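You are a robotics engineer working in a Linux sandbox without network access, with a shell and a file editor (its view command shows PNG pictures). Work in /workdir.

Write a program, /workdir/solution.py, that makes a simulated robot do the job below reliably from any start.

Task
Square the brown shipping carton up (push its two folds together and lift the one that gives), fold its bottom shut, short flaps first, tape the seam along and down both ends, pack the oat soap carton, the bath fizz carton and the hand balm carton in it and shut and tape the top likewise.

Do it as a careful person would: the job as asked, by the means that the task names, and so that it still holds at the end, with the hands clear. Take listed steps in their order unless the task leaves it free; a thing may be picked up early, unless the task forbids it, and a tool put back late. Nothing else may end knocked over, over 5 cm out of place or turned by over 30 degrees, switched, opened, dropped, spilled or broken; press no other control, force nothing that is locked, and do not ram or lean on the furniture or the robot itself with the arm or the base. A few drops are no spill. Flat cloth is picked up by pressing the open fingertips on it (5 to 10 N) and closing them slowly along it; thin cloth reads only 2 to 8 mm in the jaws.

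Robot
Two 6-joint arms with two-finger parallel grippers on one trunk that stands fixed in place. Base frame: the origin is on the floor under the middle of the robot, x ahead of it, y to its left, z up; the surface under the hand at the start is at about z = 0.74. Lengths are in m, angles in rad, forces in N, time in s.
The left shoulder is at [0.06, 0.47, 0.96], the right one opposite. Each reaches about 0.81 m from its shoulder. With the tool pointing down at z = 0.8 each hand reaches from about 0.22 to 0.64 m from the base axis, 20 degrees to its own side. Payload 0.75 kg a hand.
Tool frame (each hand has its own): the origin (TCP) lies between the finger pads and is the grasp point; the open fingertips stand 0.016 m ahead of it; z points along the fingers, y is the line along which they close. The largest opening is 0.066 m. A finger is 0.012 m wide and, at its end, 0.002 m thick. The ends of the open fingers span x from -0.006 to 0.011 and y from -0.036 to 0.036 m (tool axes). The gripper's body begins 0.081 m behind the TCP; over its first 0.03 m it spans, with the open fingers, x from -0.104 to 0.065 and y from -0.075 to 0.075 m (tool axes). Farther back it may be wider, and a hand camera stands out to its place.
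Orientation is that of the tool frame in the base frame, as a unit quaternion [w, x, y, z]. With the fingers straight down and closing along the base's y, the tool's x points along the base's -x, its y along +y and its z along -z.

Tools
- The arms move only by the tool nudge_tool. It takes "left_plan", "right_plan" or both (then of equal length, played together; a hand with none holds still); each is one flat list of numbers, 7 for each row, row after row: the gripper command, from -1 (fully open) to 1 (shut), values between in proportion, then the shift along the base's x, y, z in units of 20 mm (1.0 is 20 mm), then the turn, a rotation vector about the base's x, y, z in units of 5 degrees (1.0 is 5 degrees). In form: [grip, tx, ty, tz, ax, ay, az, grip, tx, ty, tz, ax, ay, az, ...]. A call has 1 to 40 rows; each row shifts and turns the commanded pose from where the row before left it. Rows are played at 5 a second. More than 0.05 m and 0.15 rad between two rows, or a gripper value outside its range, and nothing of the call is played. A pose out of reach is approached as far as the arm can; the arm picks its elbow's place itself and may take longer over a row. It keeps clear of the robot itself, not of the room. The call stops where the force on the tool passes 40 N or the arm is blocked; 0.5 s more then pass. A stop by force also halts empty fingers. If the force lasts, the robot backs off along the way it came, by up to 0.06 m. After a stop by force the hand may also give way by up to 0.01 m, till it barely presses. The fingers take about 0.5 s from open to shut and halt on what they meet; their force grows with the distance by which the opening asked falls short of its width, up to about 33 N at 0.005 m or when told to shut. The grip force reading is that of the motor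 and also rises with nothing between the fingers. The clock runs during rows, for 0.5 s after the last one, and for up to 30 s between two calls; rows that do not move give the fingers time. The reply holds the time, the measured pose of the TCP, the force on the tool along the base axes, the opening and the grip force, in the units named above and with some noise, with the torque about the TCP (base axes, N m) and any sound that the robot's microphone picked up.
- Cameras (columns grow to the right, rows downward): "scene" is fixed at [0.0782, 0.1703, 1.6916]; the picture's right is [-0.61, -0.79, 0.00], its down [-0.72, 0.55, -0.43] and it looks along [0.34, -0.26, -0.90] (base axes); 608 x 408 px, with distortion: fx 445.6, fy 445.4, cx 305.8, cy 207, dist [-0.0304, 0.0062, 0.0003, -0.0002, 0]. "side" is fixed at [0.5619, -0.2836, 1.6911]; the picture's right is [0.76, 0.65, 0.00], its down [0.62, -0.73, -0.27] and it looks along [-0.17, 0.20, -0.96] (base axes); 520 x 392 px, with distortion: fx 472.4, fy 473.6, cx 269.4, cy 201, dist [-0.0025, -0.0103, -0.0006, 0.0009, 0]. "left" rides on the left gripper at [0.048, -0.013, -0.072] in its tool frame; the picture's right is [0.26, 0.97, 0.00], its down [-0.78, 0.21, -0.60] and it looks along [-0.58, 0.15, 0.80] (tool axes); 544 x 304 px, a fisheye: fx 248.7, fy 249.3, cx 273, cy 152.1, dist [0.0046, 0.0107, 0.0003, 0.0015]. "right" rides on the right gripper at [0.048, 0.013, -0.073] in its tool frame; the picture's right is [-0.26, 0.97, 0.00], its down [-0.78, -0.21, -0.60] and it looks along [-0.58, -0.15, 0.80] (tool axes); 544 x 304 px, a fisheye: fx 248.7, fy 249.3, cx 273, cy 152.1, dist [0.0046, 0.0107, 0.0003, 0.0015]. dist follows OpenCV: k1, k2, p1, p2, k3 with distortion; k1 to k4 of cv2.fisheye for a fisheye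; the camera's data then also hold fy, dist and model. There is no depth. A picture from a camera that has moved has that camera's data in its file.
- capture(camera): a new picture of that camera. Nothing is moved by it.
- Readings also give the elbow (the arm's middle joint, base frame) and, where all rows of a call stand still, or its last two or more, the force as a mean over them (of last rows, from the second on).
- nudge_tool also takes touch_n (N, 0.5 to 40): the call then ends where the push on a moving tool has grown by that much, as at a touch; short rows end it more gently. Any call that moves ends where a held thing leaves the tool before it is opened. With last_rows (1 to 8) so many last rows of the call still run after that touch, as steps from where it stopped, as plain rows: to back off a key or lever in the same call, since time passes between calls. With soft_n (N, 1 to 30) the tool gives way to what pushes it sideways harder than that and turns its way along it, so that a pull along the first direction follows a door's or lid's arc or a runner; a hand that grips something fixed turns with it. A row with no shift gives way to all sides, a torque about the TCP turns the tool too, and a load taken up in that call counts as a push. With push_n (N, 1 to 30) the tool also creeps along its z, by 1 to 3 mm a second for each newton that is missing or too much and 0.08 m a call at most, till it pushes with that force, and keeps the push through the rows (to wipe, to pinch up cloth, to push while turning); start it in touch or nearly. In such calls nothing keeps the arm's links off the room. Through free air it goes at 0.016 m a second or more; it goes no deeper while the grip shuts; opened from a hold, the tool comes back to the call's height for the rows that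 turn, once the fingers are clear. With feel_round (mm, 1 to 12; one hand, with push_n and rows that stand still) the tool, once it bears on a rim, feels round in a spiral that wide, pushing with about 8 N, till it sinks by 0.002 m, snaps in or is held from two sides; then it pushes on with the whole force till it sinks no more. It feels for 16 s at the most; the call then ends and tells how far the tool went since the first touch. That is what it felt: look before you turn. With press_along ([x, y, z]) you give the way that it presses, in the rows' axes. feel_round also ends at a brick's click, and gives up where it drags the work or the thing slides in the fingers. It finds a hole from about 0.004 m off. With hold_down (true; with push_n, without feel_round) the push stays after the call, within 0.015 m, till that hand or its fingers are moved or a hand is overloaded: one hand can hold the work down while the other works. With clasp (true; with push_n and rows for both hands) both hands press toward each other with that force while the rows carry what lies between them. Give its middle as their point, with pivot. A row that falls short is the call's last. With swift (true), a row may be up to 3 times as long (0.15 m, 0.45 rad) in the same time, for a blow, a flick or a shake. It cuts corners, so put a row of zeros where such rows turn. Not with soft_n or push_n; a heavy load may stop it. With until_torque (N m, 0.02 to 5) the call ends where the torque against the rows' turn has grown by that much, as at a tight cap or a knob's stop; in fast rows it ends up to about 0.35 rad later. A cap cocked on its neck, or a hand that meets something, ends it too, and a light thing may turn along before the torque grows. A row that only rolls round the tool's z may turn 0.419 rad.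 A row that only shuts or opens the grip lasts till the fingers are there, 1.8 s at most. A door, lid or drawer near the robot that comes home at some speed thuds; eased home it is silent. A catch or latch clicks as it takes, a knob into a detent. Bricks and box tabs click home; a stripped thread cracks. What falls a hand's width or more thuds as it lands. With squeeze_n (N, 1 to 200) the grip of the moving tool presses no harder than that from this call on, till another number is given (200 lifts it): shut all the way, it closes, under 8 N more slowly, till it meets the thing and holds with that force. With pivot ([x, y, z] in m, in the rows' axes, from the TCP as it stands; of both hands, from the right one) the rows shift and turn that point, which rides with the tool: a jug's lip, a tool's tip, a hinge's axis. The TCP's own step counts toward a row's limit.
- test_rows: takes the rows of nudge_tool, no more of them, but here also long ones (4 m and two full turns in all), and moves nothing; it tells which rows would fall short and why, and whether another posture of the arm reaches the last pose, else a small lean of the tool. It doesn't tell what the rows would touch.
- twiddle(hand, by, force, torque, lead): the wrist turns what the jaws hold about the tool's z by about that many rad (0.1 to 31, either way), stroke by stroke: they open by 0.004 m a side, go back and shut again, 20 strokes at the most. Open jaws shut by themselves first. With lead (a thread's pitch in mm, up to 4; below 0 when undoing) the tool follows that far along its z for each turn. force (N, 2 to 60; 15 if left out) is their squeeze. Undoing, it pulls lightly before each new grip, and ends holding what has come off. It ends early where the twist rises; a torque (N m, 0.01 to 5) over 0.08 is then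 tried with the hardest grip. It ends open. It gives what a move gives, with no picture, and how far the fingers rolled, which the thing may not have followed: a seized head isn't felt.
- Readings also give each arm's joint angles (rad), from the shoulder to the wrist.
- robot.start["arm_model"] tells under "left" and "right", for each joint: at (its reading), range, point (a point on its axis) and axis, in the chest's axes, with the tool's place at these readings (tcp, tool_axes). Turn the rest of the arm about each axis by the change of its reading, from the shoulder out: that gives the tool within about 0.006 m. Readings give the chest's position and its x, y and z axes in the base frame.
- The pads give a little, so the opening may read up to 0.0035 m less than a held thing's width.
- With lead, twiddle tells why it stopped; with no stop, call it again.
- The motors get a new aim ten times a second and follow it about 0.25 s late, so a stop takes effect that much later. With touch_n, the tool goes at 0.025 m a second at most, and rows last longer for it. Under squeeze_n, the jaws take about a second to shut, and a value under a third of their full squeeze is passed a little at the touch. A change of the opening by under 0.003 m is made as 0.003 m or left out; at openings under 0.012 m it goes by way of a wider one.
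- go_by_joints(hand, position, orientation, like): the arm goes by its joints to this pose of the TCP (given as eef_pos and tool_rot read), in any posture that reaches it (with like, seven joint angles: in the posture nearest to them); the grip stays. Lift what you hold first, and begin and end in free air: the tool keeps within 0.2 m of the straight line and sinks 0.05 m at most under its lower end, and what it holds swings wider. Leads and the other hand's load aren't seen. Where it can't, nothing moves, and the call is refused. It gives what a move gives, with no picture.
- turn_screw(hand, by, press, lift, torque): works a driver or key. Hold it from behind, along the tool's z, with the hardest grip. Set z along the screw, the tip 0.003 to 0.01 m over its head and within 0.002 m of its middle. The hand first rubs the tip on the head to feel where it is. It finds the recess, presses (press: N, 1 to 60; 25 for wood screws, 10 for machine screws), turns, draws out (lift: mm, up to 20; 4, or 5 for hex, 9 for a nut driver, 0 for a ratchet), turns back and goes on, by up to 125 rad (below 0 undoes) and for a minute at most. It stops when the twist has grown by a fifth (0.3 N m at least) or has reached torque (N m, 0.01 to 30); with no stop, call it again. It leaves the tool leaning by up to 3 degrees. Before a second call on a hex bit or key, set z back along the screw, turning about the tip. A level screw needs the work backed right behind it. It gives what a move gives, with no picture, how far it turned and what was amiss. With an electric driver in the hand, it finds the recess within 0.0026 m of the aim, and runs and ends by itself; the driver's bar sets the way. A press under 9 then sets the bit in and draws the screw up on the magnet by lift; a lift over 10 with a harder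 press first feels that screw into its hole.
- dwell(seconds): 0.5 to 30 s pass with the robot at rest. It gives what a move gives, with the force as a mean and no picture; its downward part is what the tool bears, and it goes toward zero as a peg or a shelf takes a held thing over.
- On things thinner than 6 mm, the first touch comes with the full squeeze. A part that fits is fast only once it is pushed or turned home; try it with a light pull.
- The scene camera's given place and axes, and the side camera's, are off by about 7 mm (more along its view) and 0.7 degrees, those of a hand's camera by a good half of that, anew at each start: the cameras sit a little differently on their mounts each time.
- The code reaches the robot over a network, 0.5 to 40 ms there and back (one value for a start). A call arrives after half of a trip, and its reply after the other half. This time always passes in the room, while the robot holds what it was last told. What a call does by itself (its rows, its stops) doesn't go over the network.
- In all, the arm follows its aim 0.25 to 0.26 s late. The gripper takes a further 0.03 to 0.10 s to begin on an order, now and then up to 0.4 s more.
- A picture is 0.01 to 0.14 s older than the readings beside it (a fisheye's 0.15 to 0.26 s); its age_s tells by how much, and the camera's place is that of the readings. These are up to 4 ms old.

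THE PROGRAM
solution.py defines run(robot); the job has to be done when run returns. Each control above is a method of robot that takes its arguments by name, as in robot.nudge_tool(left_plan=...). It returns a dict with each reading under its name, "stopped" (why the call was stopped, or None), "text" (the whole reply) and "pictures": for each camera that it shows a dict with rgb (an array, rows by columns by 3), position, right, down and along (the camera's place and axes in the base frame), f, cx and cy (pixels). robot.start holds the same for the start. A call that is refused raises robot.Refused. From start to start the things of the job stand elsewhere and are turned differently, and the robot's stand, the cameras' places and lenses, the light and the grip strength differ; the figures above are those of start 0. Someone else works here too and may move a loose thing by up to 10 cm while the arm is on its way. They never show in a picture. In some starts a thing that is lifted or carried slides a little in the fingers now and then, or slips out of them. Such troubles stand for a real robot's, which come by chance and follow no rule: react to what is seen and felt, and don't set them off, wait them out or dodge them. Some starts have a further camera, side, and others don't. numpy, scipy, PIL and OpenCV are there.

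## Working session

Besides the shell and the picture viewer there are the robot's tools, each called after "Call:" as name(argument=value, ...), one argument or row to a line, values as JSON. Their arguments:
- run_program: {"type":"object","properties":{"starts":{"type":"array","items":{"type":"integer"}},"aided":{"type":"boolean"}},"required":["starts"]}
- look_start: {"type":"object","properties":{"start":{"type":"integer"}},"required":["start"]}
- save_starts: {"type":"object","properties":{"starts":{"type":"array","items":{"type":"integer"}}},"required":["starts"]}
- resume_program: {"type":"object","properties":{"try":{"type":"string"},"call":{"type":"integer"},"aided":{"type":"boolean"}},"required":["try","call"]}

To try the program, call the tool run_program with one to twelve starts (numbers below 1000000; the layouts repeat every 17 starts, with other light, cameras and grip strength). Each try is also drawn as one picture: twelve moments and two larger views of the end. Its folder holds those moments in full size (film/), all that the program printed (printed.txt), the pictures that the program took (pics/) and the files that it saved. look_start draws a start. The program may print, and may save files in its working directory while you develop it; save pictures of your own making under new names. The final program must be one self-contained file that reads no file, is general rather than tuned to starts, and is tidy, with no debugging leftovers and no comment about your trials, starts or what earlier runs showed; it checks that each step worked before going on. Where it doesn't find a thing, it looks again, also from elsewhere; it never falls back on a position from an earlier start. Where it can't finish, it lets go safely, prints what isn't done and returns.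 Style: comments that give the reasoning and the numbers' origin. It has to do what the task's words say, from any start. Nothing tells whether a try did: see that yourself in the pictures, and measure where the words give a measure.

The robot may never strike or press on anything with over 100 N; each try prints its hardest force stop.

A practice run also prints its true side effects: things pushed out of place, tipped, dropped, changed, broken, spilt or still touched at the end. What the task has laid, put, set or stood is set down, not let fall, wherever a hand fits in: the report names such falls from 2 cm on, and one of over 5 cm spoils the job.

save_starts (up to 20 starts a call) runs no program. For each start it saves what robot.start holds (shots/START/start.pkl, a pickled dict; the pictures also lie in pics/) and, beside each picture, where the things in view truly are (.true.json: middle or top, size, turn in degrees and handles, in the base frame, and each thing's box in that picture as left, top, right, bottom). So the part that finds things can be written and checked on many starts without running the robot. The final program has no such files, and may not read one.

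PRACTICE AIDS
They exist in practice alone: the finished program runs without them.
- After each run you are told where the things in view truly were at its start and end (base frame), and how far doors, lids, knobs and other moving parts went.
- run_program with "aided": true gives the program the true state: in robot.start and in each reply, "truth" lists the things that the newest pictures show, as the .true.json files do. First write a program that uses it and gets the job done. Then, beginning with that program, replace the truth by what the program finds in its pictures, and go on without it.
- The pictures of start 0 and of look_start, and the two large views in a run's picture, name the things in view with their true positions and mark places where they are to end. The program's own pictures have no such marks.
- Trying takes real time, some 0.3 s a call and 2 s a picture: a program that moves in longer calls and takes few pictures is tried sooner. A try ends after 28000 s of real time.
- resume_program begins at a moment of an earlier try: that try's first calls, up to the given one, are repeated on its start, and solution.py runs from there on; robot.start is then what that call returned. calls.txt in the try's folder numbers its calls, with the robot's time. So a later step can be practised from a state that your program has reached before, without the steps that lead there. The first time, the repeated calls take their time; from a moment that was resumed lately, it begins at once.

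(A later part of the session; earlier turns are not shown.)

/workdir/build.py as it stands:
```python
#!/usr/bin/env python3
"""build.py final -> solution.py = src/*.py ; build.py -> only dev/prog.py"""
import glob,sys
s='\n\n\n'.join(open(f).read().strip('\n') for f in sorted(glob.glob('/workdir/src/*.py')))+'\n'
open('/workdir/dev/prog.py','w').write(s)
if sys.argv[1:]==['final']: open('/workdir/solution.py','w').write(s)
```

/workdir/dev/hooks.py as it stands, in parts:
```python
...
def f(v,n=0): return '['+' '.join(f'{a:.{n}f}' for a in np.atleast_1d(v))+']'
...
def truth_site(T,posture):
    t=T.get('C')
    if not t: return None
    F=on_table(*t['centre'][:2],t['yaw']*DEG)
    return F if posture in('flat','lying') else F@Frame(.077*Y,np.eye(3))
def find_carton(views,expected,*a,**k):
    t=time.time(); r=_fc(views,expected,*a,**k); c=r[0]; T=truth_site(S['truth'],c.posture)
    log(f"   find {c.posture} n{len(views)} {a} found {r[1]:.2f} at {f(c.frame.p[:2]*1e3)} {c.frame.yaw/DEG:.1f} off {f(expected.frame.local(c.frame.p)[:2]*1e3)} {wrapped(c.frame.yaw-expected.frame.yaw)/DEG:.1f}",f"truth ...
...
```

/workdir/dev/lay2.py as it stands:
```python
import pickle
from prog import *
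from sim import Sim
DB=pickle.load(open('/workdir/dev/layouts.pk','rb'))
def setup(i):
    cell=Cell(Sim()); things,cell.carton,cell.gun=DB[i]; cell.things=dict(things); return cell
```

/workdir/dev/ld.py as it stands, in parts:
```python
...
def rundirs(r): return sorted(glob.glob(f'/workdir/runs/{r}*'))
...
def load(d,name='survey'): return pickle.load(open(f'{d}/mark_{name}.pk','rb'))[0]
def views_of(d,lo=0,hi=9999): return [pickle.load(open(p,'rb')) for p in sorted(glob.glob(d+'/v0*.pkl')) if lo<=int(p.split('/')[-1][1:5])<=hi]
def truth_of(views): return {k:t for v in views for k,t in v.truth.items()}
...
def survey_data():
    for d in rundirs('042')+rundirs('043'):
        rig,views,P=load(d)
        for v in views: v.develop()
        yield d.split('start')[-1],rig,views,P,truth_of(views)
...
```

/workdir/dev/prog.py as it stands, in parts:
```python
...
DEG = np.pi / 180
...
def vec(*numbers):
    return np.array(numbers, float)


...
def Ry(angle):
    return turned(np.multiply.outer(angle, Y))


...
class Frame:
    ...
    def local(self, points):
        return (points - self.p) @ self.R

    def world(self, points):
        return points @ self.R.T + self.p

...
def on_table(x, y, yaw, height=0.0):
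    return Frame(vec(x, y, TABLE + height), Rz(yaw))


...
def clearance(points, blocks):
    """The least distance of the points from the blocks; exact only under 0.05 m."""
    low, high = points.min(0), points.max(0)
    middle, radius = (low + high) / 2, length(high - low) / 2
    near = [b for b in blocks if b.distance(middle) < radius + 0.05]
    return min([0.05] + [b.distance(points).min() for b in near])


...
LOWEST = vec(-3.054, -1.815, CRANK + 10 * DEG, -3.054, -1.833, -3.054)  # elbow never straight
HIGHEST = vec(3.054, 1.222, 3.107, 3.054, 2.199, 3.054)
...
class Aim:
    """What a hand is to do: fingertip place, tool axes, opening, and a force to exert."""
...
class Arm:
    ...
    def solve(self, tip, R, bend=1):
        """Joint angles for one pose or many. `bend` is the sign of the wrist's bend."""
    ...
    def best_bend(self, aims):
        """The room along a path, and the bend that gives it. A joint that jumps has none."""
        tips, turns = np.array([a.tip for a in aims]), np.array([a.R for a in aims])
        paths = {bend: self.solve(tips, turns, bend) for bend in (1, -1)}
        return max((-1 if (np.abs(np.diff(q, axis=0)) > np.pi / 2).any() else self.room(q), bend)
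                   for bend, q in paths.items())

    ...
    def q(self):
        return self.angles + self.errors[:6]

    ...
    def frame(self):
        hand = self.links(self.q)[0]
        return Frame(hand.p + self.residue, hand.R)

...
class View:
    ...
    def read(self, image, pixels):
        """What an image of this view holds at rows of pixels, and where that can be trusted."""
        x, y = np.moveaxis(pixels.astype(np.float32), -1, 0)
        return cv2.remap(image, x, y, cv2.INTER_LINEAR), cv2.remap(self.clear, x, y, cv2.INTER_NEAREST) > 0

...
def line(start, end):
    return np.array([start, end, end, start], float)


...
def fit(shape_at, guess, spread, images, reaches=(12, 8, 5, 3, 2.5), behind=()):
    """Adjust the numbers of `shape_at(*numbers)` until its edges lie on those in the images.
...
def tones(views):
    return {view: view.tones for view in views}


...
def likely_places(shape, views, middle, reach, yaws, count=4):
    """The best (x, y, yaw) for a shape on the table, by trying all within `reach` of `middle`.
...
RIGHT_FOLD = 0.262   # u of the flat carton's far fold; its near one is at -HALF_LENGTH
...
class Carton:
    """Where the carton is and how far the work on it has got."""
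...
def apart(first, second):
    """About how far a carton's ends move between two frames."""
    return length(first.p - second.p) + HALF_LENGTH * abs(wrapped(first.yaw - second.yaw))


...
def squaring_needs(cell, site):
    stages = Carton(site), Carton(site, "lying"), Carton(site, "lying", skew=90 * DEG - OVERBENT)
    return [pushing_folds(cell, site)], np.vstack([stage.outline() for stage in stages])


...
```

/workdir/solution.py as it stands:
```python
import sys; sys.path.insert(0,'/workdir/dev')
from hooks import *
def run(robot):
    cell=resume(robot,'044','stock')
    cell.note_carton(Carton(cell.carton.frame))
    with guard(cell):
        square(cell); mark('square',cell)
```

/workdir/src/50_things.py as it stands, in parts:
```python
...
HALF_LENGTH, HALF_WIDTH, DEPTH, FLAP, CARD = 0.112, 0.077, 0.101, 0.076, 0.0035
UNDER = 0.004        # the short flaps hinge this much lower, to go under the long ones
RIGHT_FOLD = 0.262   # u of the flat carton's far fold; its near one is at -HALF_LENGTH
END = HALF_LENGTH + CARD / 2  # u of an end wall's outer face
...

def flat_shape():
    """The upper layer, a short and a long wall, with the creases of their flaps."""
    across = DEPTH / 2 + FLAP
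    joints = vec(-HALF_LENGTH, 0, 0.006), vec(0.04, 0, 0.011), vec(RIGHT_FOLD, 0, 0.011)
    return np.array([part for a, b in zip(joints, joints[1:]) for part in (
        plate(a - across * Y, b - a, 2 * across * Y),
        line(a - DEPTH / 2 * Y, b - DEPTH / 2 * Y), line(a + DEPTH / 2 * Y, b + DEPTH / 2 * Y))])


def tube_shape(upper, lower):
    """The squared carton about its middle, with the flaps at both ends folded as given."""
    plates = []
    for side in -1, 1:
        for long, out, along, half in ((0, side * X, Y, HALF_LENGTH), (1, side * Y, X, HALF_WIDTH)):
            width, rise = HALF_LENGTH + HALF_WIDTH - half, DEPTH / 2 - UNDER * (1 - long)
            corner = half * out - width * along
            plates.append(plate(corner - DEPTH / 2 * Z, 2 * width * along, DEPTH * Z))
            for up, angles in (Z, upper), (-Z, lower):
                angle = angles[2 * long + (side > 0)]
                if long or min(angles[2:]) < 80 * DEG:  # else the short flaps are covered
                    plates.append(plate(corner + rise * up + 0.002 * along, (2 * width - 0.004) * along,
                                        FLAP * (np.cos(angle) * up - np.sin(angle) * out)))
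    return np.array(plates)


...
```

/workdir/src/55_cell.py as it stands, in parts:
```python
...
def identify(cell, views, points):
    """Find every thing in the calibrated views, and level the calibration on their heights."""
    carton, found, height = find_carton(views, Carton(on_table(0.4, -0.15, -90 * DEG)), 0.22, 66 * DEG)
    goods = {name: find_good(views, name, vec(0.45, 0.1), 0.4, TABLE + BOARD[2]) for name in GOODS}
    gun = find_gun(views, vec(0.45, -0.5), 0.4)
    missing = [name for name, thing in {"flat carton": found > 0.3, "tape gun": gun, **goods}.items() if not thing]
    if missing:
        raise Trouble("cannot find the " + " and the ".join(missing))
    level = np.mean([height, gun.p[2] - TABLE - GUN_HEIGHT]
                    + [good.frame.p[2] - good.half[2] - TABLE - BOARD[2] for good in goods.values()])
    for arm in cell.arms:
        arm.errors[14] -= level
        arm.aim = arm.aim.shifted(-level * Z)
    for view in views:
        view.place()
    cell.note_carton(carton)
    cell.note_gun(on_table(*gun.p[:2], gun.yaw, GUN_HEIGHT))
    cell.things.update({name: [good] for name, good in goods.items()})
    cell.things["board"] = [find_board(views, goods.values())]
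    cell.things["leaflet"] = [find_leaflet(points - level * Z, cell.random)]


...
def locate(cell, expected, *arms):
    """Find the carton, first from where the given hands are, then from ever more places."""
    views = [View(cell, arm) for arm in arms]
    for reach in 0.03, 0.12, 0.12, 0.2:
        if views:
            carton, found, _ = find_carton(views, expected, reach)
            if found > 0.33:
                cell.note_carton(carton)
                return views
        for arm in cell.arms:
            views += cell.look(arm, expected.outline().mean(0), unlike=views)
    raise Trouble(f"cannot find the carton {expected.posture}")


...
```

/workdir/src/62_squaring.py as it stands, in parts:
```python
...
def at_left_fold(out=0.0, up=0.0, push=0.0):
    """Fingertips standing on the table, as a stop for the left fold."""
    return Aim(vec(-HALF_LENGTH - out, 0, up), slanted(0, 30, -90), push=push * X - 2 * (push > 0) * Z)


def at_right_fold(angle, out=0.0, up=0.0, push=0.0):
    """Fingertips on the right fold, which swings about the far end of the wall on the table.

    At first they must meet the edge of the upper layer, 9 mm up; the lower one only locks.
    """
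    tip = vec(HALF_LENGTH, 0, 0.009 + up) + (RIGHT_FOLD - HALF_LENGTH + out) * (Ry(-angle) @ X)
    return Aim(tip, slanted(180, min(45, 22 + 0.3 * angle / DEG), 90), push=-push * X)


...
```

View /workdir/v/m.png

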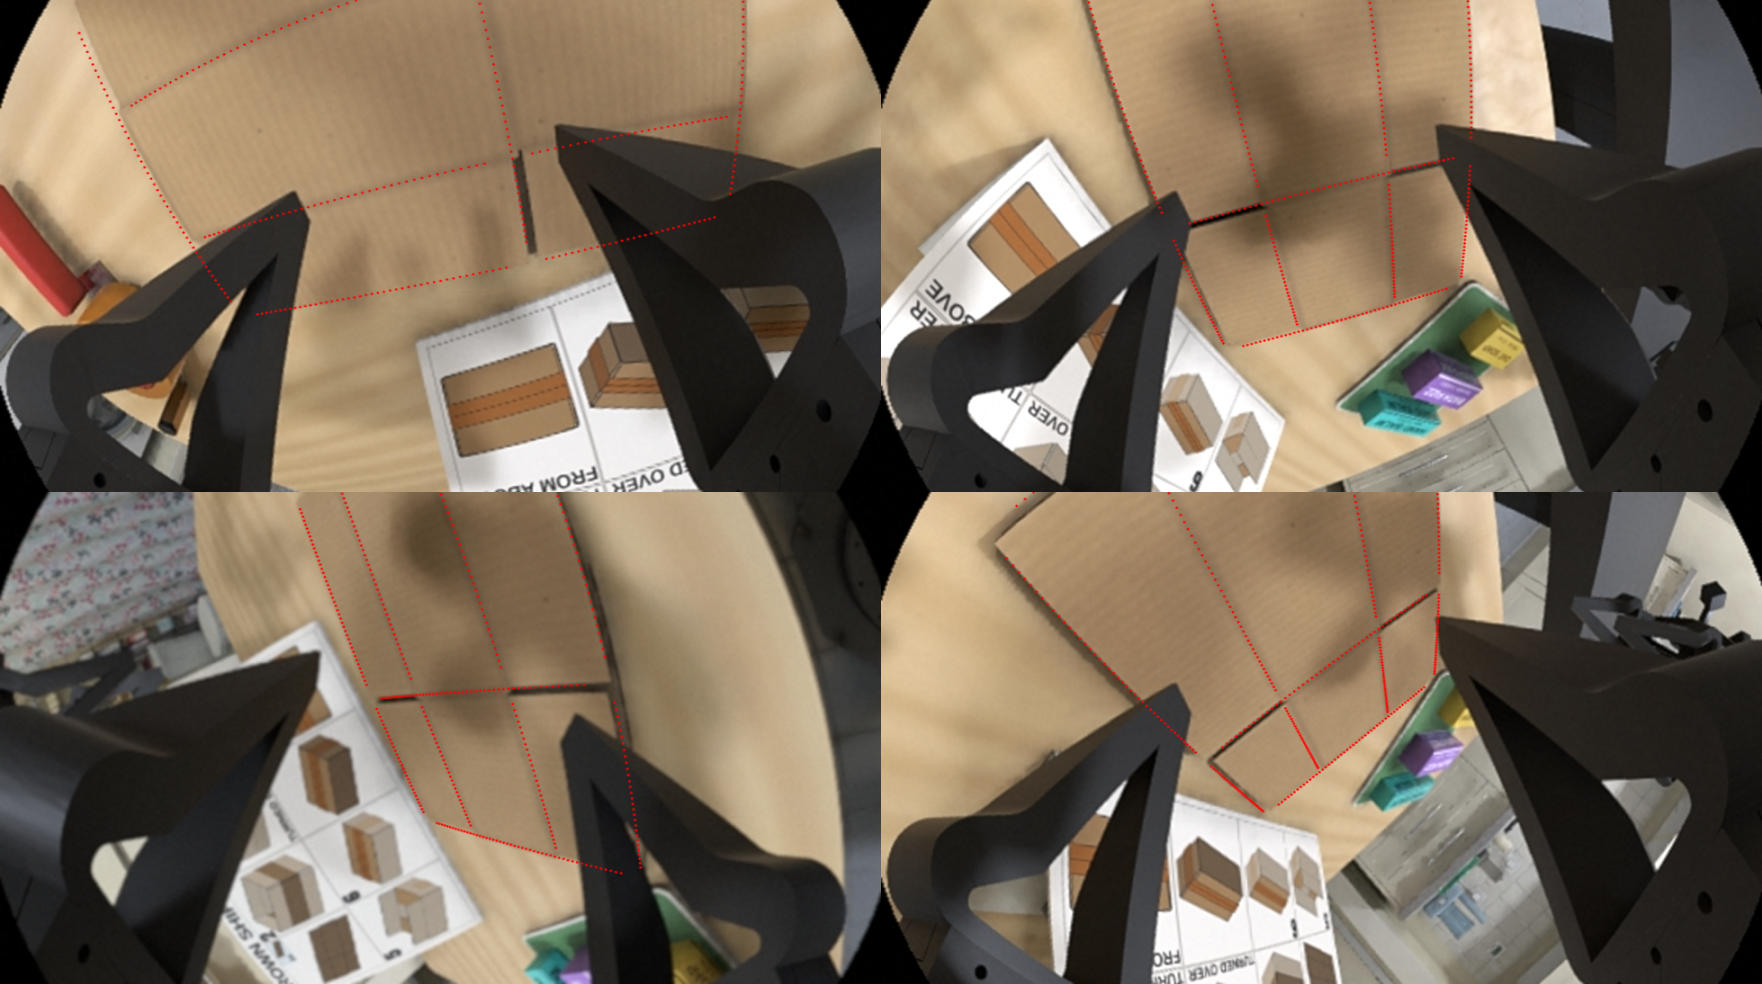

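```bash
cd /workdir; cat > /tmp/a.py <<'E'
exec(open('/workdir/dev/ld.py').read())
def shp(l,s0,s1,r,al,ash,rw,lw):
    out=[]
    zl=lambda u:.006+(u+.112)/.152*.005
    for sd in(-1,1):
        P=lambda u,v,z:vec(u,sd*v,z)
        out+=[line(P(l,.05,zl(l)),P(l,ash,zl(l))),line(P(l,ash,zl(l)),P(s0,ash,.011)),line(P(s0,ash,.011),P(s0,.052,.011)),line(P(s1,al,.0125),P(s1,.052,.0125)),line(P(s1,al,.0125),P(r,al,.0125)),line(P(r,al,.0125),P(r,.05,.0125))]
    out+=[line(vec(rw,-.05,.0125),vec(rw,.05,.0125)),line(vec(lw,-.05,.006),vec(lw,.05,.006))]
    return np.array(out)
R=[]
sets=[(n,V) for n,rig,V,P,T in survey_data()]
for d in rundirs('044'):
    rig,V,P=load(d); sets.append((d[-2:],V))
sets.append(('45',views_of(rundirs('045')[0])))
for n,V in sets:
    c,fo,h=find_carton(V,Carton(on_table(0.4, -0.15, -90 * DEG)),.22,66*DEG)
    g=[*c.frame.p[:2],c.frame.yaw,h,-.109,.038,.258,.1265,.123,.26,-.111]
    x,fo2,sd=fit(lambda x,y,w,h,l,s0,r,al,ash,rw,lw:on_table(x,y,w,h).world(shp(l,s0,.08-s0,r,al,ash,rw,lw)),g,[.004,.004,.02,.002]+[.003]*7,tones(V),(5,3,2.5,2))
    T=truth_site(truth_of(V),'flat')
    print(n,f'{fo:.2f} {fo2:.2f}',f(x[3:]*1e3,1),f(T.local(vec(*x[:2],0))[:2]*1e3) if T else ''); R.append(x[3:])
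print(f(np.median(R,0)*1e3,1))
E
python3 /tmp/a.py
```

```text
0 0.46 0.85 [2.2 -108.4 39.4 254.8 126.7 124.1 258.7 -112.9] [-1 3]
4 0.47 0.81 [0.1 -110.9 40.9 256.5 126.0 123.5 261.1 -114.6] [2 -2]
1 0.45 0.87 [-1.6 -107.6 37.8 256.8 126.7 123.4 260.9 -111.3] [5 8]
11 0.46 0.86 [-0.8 -110.1 39.9 254.7 126.6 123.0 258.6 -114.2] [3 -3]
12 0.48 0.86 [3.9 -108.5 39.7 254.7 126.6 122.9 258.5 -113.8] [-2 2]
15 0.43 0.81 [-0.7 -107.4 37.5 256.4 126.3 123.6 260.6 -111.9] [3 -2]
2 0.50 0.88 [3.2 -109.4 40.0 254.2 126.6 122.5 258.2 -113.2] [1 7]
3 0.48 0.88 [-1.2 -109.4 39.4 255.1 126.3 123.1 259.0 -114.6] [1 1]
5 0.47 0.86 [0.6 -107.5 37.6 256.6 126.8 123.2 260.9 -112.1] [5 -3]
6 0.45 0.87 [0.7 -109.3 40.0 254.0 126.2 122.6 257.4 -113.5] [1 -4]
7 0.44 0.81 [1.2 -106.6 37.3 256.0 126.5 123.3 260.2 -110.8] [-0 1]
9 0.38 0.78 [-0.3 -108.7 39.8 255.5 127.4 123.7 259.7 -114.3] [-3 5]
10 0.46 0.82 [-0.4 -108.2 39.2 255.1 127.1 125.5 259.5 -113.4] [4 -2]
13 0.39 0.75 [-0.4 -110.2 39.6 256.0 126.8 123.2 260.3 -115.3] [8 1]
14 0.50 0.86 [2.9 -105.8 41.4 258.2 126.9 123.4 262.6 -111.9] [0 1]
16 0.44 0.78 [-2.5 -107.0 38.1 257.5 127.0 123.5 262.8 -111.6] [-1 5]
t8 0.45 0.85 [1.3 -107.4 37.8 256.8 126.6 124.1 260.7 -111.7] [-4 2]
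45 0.38 0.80 [-0.1 -110.0 39.7 255.2 126.6 123.3 258.2 -114.5] [7 0]
[-0.0 -108.4 39.5 255.7 126.6 123.4 260.0 -113.3]
```

```bash
cd /workdir; python3 - <<'E'
p='/workdir/src/50_things.py'; s=open(p).read()
a=s.index('def flat_shape'); b=s.index('def tube_shape')
s=s[:a]+'''def flat_shape():
    """The border of the upper layer: a short and a long wall, with slots between their flaps."""
    half = 0.001 * vec((-113, 0, 6), (-113, 50, 6), (-109, 50, 6), (-109, 123.5, 6), (38, 123.5, 11),
                       (38, 51, 11), (42, 51, 12), (42, 126.5, 12), (256, 126.5, 12), (256, 50, 12),
                       (260, 50, 12), (260, 0, 12))
    return np.array([line(a, b) for border in (half, half * (1, -1, 1)) for a, b in zip(border, border[1:])])


'''+s[b:]
s=s.replace("RIGHT_FOLD = 0.262   # u of the flat carton's far fold; its near one is at -HALF_LENGTH","RIGHT_FOLD = 0.26    # u of the flat carton's far fold; its near one is at -END")
open(p,'w').write(s)
E
./build.py; cat > /tmp/a.py <<'E'
exec(open('/workdir/dev/ld.py').read())
def allfits(V,expected,reach,turn):
    shape=expected.shape(); yaws = expected.frame.yaw + np.arange(-turn, turn + DEG, 3 * DEG)
    return sorted([fit(lambda *numbers: on_table(*numbers).world(shape), (*place, 0), (0.01, 0.01, 3 * DEG, 0.003),tones(V), (8, 5, 3, 2.5)) for place in likely_places(shape, V, expected.frame.p, reach, yaws)],key=lambda r:-r[1])
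sets=[(n,V) for n,rig,V,P,T in survey_data()]
for d in rundirs('044'):
    rig,V,P=load(d); sets.append((d[-2:],V))
sets.append(('45',views_of(rundirs('045')[0])))
for n,V in sets:
    R=allfits(V,Carton(on_table(0.4, -0.15, -90 * DEG)),.22,66*DEG); x=R[0][0]; F=on_table(*x[:3])
    T=truth_site(truth_of(V),'flat'); o=[]
    for v in V[::2] if n!='45' else V:
        r=allfits([v],Carton(F),.12,36*DEG)[0]; o.append(f'{r[1]:.2f}/{apart(F,on_table(*r[0][:3]))*1e3:.0f}')
    print(n,f([r[1] for r in R if r is R[0] or apart(F,on_table(*r[0][:3]))>.01][:2],2),f(T.local(F.p)[:2]*1e3),f'{x[3]*1e3:.1f}',*o)
E
python3 /tmp/a.py
```

```text
0 [0.83 0.39] [-2 3] 2.9 0.66/1 0.75/1 0.91/2 0.89/1 0.76/6 0.89/2 0.92/2 0.68/1 0.76/1
4 [0.78 0.38] [1 -2] 0.0 0.81/3 0.78/4 0.76/2 0.86/3 0.86/2 0.71/11 0.79/11 0.76/3 0.48/193
1 [0.85 0.38] [6 8] -1.3 0.83/1 0.78/1 0.88/1 0.80/2 0.69/7 0.84/4 0.85/4 0.76/1 0.43/160
11 [0.83 0.36] [1 -3] -0.7 0.78/1 0.75/1 0.82/1 0.64/1 0.83/5 0.90/5 0.89/4 0.81/1 0.41/155
12 [0.85 0.38] [-3 2] 3.9 0.79/1 0.78/1 0.87/1 0.78/1 0.85/1 0.93/7 0.87/8 0.78/3 0.43/101
15 [0.79 0.36] [3 -2] -0.6 0.64/2 0.62/12 0.63/1 0.64/5 0.77/20 0.87/6 0.79/6 0.45/59 0.24/223
2 [0.83 0.35] [-0 7] 3.2 0.89/3 0.87/1 0.75/1 0.79/3 0.85/1 0.80/7 0.71/8 0.77/2 0.40/176
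3 [0.85 0.38] [-0 1] -1.1 0.64/1 0.56/1 0.87/2 0.84/1 0.78/5 0.87/9 0.90/9 0.85/3 0.36/165
5 [0.83 0.32] [6 -3] 0.8 0.89/2 0.82/1 0.82/1 0.84/1 0.84/3 0.69/21 0.90/21 0.75/4 0.59/167
6 [0.81 0.42] [-0 -3] 0.4 0.82/3 0.89/1 0.86/1 0.87/2 0.76/1 0.81/8 0.66/10 0.69/8 0.20/149
7 [0.77 0.37] [0 2] 1.0 0.80/1 0.80/1 0.82/0 0.83/3 0.81/1 0.79/10 0.81/8 0.76/1 0.59/154
9 [0.75 0.34] [-4 5] 1.2 0.74/1 0.75/1 0.81/1 0.87/4 0.75/1 0.66/8 0.75/5 0.80/4 0.38/215
10 [0.80 0.42] [4 -1] 0.5 0.81/2 0.27/148 0.90/3 0.82/1 0.58/13 0.92/18 0.88/15 0.73/1 0.72/1
13 [0.73 0.36] [7 1] 0.6 0.69/1 0.42/198 0.75/1 0.82/3 0.83/6 0.79/8 0.80/5 0.76/1 0.32/181
14 [0.86 0.38] [3 1] 3.5 0.71/5 0.65/1 0.88/2 0.87/1 0.79/4 0.84/6 0.86/6 0.84/2 0.29/162
16 [0.74 0.39] [-0 5] -1.9 0.54/9 0.77/5 0.66/1 0.77/4 0.68/3 0.87/17 0.88/9 0.63/4 0.59/124
t8 [0.83 0.34] [-3 2] 1.8 0.70/1 0.39/188 0.87/0 0.92/1 0.73/14 0.90/2 0.84/4 0.68/1 0.27/191
45 [0.78 0.34] [5 -0] 0.3 0.70/1 0.68/1 0.84/0 0.76/1 0.83/2
```

```bash
cd /workdir; python3 - <<'E'
p='/workdir/src/55_cell.py'; s=open(p).read()
s=s.replace("found > 0.3,","found > 0.55,").replace("if found > 0.33:","if found > 0.55:")
open(p,'w').write(s)
p='/workdir/src/62_squaring.py'; s=open(p).read()
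s=s.replace("return Aim(vec(-HALF_LENGTH - out, 0, up)","return Aim(vec(-END - out, 0, up)").replace("tip = vec(HALF_LENGTH, 0, 0.009 + up) + (RIGHT_FOLD - HALF_LENGTH + out) * (Ry(-angle) @ X)","tip = vec(RIGHT_FOLD - 0.15, 0, 0.009 + up) + (0.15 + out) * (Ry(-angle) @ X)")
open(p,'w').write(s)
E
./build.py
```

```text
(no output)
```

Call:
resume_program(
  try="044_start13",
  call=68,
  aided=true,
)

```text
start 13: the program ran to its end; ended at 146 s after 54 calls; force stops 0; side effects: none; picture: runs/046_start13/film.png
truly, at the start (base frame, m): oat soap carton middle [0.352, 0.143, 0.764], turned -63.0 degrees; brown shipping carton inside top [0.427, -0.095, 0.818], turned -104.0 degrees; bath fizz carton middle [0.432, 0.166, 0.768], turned -63.0 degrees; hand balm carton middle [0.501, 0.207, 0.765], turned -63.0 degrees; brown shipping carton back bottom flap middle [0.347, -0.229, 0.751], turned to 0.0 degrees (shut 90.0, open 0.0); brown shipping carton front bottom flap middle [0.384, -0.084, 0.742], turned to 0.0 degrees (shut 90.0, open 0.0); brown shipping carton back wall middle [0.433, -0.251, 0.751], turned to 178.0 degrees (shut 90.0, open 0.0); brown shipping carton left bottom flap middle [0.397, -0.051, 0.748], turned to 0.0 degrees (shut 90.0, open 0.0); brown shipping carton left wall middle [0.479, -0.072, 0.748], turned to 2.0 degrees (shut 90.0, open 0.0); green work board middle [0.427, 0.17, 0.744], turned -63.0 degrees; brown shipping carton back top flap middle [0.519, -0.273, 0.751], turned to 0.0 degrees (shut 90.0, open 0.0); brown shipping carton front top flap middle [0.556, -0.128, 0.742], turned to 0.0 degrees (shut 90.0, open 0.0); brown shipping carton left top flap middle [0.561, -0.093, 0.748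], turned to 0.0 degrees (shut 90.0, open 0.0)
truly, at the end (base frame, m): brown shipping carton middle [0.411, -0.151, 0.742], turned -86.0 degrees; oat soap carton middle [0.352, 0.143, 0.764], turned -63.0 degrees; brown shipping carton inside top [0.366, -0.154, 0.818], turned -86.0 degrees; bath fizz carton middle [0.432, 0.166, 0.768], turned -63.0 degrees; hand balm carton middle [0.501, 0.207, 0.765], turned -63.0 degrees; brown shipping carton back wall middle [0.422, -0.3, 0.751], turned to 178.0 degrees (shut 90.0, open 0.0); brown shipping carton left wall middle [0.408, -0.116, 0.748], turned to 2.0 degrees (shut 90.0, open 0.0); brown shipping carton back bottom flap middle [0.333, -0.307, 0.751], turned to 0.0 degrees (shut 90.0, open 0.0); brown shipping carton front bottom flap middle [0.322, -0.157, 0.742], turned to 0.0 degrees (shut 90.0, open 0.0); brown shipping carton back top flap middle [0.51, -0.294, 0.751], turned to 0.0 degrees (shut 90.0, open 0.0); brown shipping carton left bottom flap middle [0.324, -0.122, 0.748], turned to 0.0 degrees (shut 90.0, open 0.0); brown shipping carton front top flap middle [0.5, -0.144, 0.742], turned to 0.0 degrees (shut 90.0, open 0.0); brown shipping carton left top flap middle [0.493, -0.109, 0.748], turned to 0.0 degrees (shut 90.0, open 0.0); red tape gun middle [0.453, -0.524, 0.769], turned -6.0 degrees; carton leaflet middle [0.725, -0.082, 0.873], turned -92.0 degrees; green work board middle [0.427, 0.17, 0.744], turned -63.0 degrees
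truly, parts that move: brown shipping carton back bottom flap turns from 90 (shut) to 0 (open) degrees: 0 at the start, 0 to 0 on the way, 0 at the end; brown shipping carton front bottom flap turns from 90 (shut) to 0 (open) degrees: 0 at the start, 0 to 0 on the way, 0 at the end; brown shipping carton back wall turns from 90 (shut) to 0 (open) degrees: 178 at the start, 178 to 178 on the way, 178 at the end; brown shipping carton left bottom flap turns from 90 (shut) to 0 (open) degrees: 0 at the start, 0 to 0 on the way, 0 at the end; brown shipping carton left wall turns from 90 (shut) to 0 (open) degrees: 2 at the start, 2 to 2 on the way, 2 at the end; brown shipping carton back top flap turns from 90 (shut) to 0 (open) degrees: 0 at the start, 0 to 0 on the way, 0 at the end; brown shipping carton front top flap turns from 90 (shut) to 0 (open) degrees: 0 at the start, 0 to 0 on the way, 0 at the end; brown shipping carton left top flap turns from 90 (shut) to 0 (open) degrees: 0 at the start, 0 to 0 on the way, 0 at the end
TROUBLE there is no room to work on the carton
```

```bash
cd /workdir; ./lg
```

```text
resume /workdir/runs/044_start13/mark_stock.pk 0.0
#69 go approach:1055 t72 r[0.411 -0.339 0.976] e[-0 -1 1][-0 -0 0] F[-3 -1 -2] w66 
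#70 go approach:1055 t74 r[0.448 -0.182 0.862] e[-2 1 2][-0 0 0] F[-2 -1 0] w66 
#71 nu init:36 t75 r[0.449 -0.181 0.861] e[-0 2 1][-0 -0 0] F[-3 -1 1] w66 
#72 ca init:36 t75   bB0 bT0 bW178 fB0 fT0 lB0 lT0 lW2
   find flat n1 (0.03,) found 0.70 at [469 -110] -104.5 off [-2 0] 0.0  0.1s
#73 nu shift:1203 t77 r[0.451 -0.181 0.765] e[0 1 1][0 -0 0] F[0 -1 1] w66 
#74 nu shift:1205 t78 r[0.451 -0.181 0.754] e[0 1 2][0 -0 0] F[1 1 1] w66 
#75 nu shift:1206 t83 r[0.438 -0.215 0.751] e[-4 6 -1][0 0 0] F[-0 4 8] w66 
#76 nu shift:1207 t84 r[0.443 -0.224 0.751] e[1 -3 -1][0 0 0] F[-0 -0 -1] w66 
#77 nu shift:1208 t86 r[0.443 -0.224 0.855] e[1 -2 -5][-0 0 -0] F[0 -0 -2] w66 
#78 nu init:36 t88 r[0.443 -0.224 0.856] e[1 -2 -4][-0 0 -0] F[-0 1 -1] w66 
#79 ca init:36 t88   bB0 bT0 bW178 fB0 fT0 lB0 lT0 lW2
   find flat n1 (0.03,) found 0.81 at [440 -140] -90.0 off [-4 26] -19.6  0.1s
#80 go approach:1055 t90 r[0.440 -0.213 0.861] e[-1 1 1][-0 0 1] F[-3 -2 -1] w66 
#81 nu init:36 t92 r[0.440 -0.213 0.861] e[-0 1 1][-0 0 0] F[-3 -2 -0] w66 
#82 ca init:36 t92   bB0 bT0 bW178 fB0 fT0 lB0 lT0 lW2
   find flat n1 (0.03,) found 0.79 at [440 -140] -89.9 off [0 -1] 0.1  0.1s
#83 nu shift:1203 t94 r[0.439 -0.212 0.766] e[-1 1 2][0 -0 1] F[1 -0 1] w66 
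#84 nu shift:1204 t95 r[0.439 -0.215 0.763] e[-1 -1 -1][-0 0 -0] F[-1 -1 0] w66 
#85 nu shift:1205 t96 r[0.441 -0.214 0.752] e[1 -0 0][-0 -0 -0] F[0 0 1] w66 
#86 nu shift:1206 t100 r[0.434 -0.222 0.751] e[4 -2 -1][-0 0 -1] F[4 2 4] w66 
#87 nu shift:1207 t101 r[0.434 -0.222 0.751] e[4 -2 -1][-0 -0 -1] F[-1 -1 -1] w66 
#88 nu shift:1208 t103 r[0.430 -0.224 0.856] e[0 -3 -4][-1 0 -1] F[-1 -1 -2] w66 
#89 nu init:36 t104 r[0.430 -0.223 0.856] e[0 -3 -4][-0 0 -1] F[0 -0 -1] w66 
#90 ca init:36 t104   bB0 bT0 bW178 fB0 fT0 lB0 lT0 lW2
   find flat n1 (0.03,) found 0.69 at [423 -148] -85.4 off [5 22] -18.8  0.1s
#91 go approach:1055 t106 r[0.429 -0.222 0.857] e[-0 -0 -3][-0 0 0] F[2 1 -2] w66 
#92 nu init:36 t107 r[0.429 -0.222 0.857] e[-0 -1 -3][-0 0 0] F[2 1 -1] w66 
#93 ca init:36 t107   bB0 bT0 bW178 fB0 fT0 lB0 lT0 lW2
   find flat n1 (0.03,) found 0.80 at [423 -148] -85.3 off [0 -0] 0.1  0.1s
#94 nu shift:1203 t109 r[0.428 -0.221 0.765] e[-1 1 1][0 -0 0] F[1 1 0] w66 
#95 nu shift:1204 t110 r[0.427 -0.221 0.763] e[-2 0 -1][0 0 0] F[-2 -2 -0] w66 
#96 nu shift:1205 t112 r[0.427 -0.222 0.751] e[-2 -0 -1][-0 0 0] F[-3 -2 4] w66 
#97 nu shift:1206 t114 r[0.416 -0.226 0.751] e[1 1 -1][0 -0 0] F[5 4 6] w66 
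#98 nu shift:1207 t116 r[0.416 -0.227 0.751] e[1 0 -1][-0 0 0] F[0 0 -0] w66 
#99 nu shift:1208 t118 r[0.415 -0.227 0.857] e[-0 -0 -3][-0 0 0] F[0 1 -2] w66 
#100 nu init:36 t119 r[0.414 -0.228 0.857] e[-1 -1 -3][-0 0 0] F[0 0 -2] w66 
#101 ca init:36 t119   bB0 bT0 bW178 fB0 fT0 lB0 lT0 lW2
   find flat n1 (0.03,) found 0.76 at [418 -152] -85.8 off [-1 -3] 9.2  0.1s
#102 go approach:1055 t121 r[0.424 -0.226 0.861] e[-0 0 1][-0 -0 0] F[-3 -2 -1] w66 
#103 nu init:36 t122 r[0.424 -0.226 0.861] e[0 0 1][-0 0 0] F[-1 -1 -0] w66 
#104 ca init:36 t122   bB0 bT0 bW178 fB0 fT0 lB0 lT0 lW2
   find flat n1 (0.03,) found 0.75 at [418 -153] -85.5 off [1 -1] 0.3  0.1s
#105 nu shift:1203 t124 r[0.423 -0.228 0.764] e[-0 -1 0][0 -0 0] F[-0 1 1] w66 
#106 nu shift:1205 t125 r[0.423 -0.228 0.752] e[-1 -1 -0][0 0 0] F[0 -1 -1] w66 
#107 nu shift:1206 t128 r[0.411 -0.229 0.751] e[3 -2 -1][0 -0 -0] F[5 1 5] w66 
#108 nu shift:1207 t129 r[0.410 -0.227 0.752] e[2 1 0][0 -0 0] F[1 0 -2] w66 
#109 nu shift:1208 t131 r[0.408 -0.227 0.858] e[0 1 -2][-0 0 -0] F[-0 -1 -2] w66 
#110 nu init:36 t132 r[0.408 -0.227 0.858] e[0 1 -2][-0 0 0] F[1 -1 -2] w66 
#111 ca init:36 t132   bB0 bT0 bW178 fB0 fT0 lB0 lT0 lW2
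   find flat n1 (0.03,) found 0.78 at [412 -154] -86.0 off [1 -2] 8.3  0.1s
#112 go approach:1055 t134 r[0.418 -0.229 0.861] e[1 -1 1][-0 -0 0] F[-4 -2 -0] w66 
#113 nu init:36 t135 r[0.418 -0.229 0.861] e[1 -1 1][0 -0 0] F[-3 -2 0] w66 
#114 ca init:36 t135   bB0 bT0 bW178 fB0 fT0 lB0 lT0 lW2
   find flat n1 (0.03,) found 0.79 at [413 -154] -85.8 off [-0 0] 0.2  0.1s
#115 nu shift:1203 t137 r[0.421 -0.230 0.764] e[3 -2 0][0 0 0] F[0 0 1] w66 
#116 nu shift:1204 t138 r[0.416 -0.225 0.763] e[-2 3 -1][-0 0 -0] F[1 2 1] w66 
#117 nu shift:1205 t139 r[0.416 -0.226 0.752] e[-2 2 -0][-0 -0 -0] F[0 1 2] w66 
#118 nu shift:1206 t142 r[0.407 -0.227 0.751] e[1 0 -1][-0 -0 -1] F[5 2 3] w66 
#119 nu shift:1207 t143 r[0.405 -0.224 0.751] e[-1 3 -1][-0 -0 -0] F[1 1 -1] w66 
#120 nu shift:1208 t145 r[0.402 -0.225 0.856] e[-5 2 -4][-0 -0 -0] F[-0 -1 -3] w66 
#121 nu init:36 t146 r[0.402 -0.225 0.857] e[-4 2 -3][-0 -0 -0] F[0 1 -2] w66 
#122 ca init:36 t146   bB0 bT0 bW178 fB0 fT0 lB0 lT0 lW2
   find flat n1 (0.03,) found 0.82 at [409 -155] -86.1 off [2 -2] 7.0  0.1s
TROUBLE there is no room to work on the carton
```

```bash
cd /workdir
cat >> dev/ld.py <<'E'
def why(cell,phases,swept=None,ignoring=('carton',)):
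    o=[]
    for ph in phases:
        for arm,aims in ph.items():
            room,b=arm.best_bend(aims); q=np.array([arm.solve(a.tip,a.R,b) for a in aims])-arm.errors[:6]
            m=np.minimum(q-LOWEST,HIGHEST-q); m[:,4]=np.minimum(m[:,4],abs(q[:,4])); k,j=np.unravel_index(m.argmin(),m.shape)
            o.append((room/10/DEG,f'{arm.name[0]}{k}q{j+1}'))
            for k,a in enumerate(aims):
                P=arm.shape(arm.solve(a.tip,a.R,b),a.gap,bare=.03)
                o+=[(clearance(P,B)/.015,f'{arm.name[0]}{k}-{n[:5]}') for n,B in cell.things.items() if n not in ignoring]
    if swept is not None: o+=[(clearance(swept,B)/.015,f'C-{n[:5]}') for n,B in cell.things.items() if n not in ignoring+('table',)]
    return ' '.join(f'{n}:{e:.1f}' for e,n in sorted(o)[:3] if e<1) or 'ok'
E
cat > /tmp/a.py <<'E'
exec(open('/workdir/dev/ld.py').read())
from lay2 import *
c=setup(13)
for yaw in range(-120,-45,10):
    print(yaw,' | '.join(why(c,*squaring_needs(c,on_table(x,y,yaw*DEG))) for x,y in((.412,-.154),(.38,-.154),(.38,-.2))))
E
python3 /tmp/a.py
```

```text
-120 l1q2:-1.2 C-platf:-0.0 r1-platf:0.5 | C-platf:-2.2 r1-platf:-1.4 l1q2:-1.2 | C-platf:-2.2 r1-platf:-1.4 l1q2:-1.2
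-110 l1q2:-0.0 | C-platf:-0.3 l1q2:0.8 | l1q2:-0.7 C-platf:-0.3
-100 ok | ok | C-gun:-0.3 l1q2:0.8 r1-gun:1.0
-90 r1-gun:-0.0 | l1-oat s:0.5 | C-gun:0.7 r1-gun:1.0
-80 r1-gun:0.0 l1-oat s:0.9 | r1-gun:0.3 l1-oat s:0.6 | r1-gun:-1.1 C-gun:0.9
-70 r1-gun:0.7 l1-oat s:0.9 | r1-gun:0.5 C-platf:0.6 | r1-gun:-1.3 C-platf:0.6 C-gun:0.7
-60 C-leafl:-0.8 | C-platf:-0.6 C-leafl:0.8 r1-gun:0.9 | C-platf:-0.6 r1-gun:-0.5 C-gun:0.5
-50 C-leafl:-2.1 r1-leafl:-0.2 C-platf:-0.0 | C-platf:-1.3 C-leafl:-0.5 r1-leafl:0.6 | C-platf:-1.3 C-leafl:-0.4 C-gun:0.1
```

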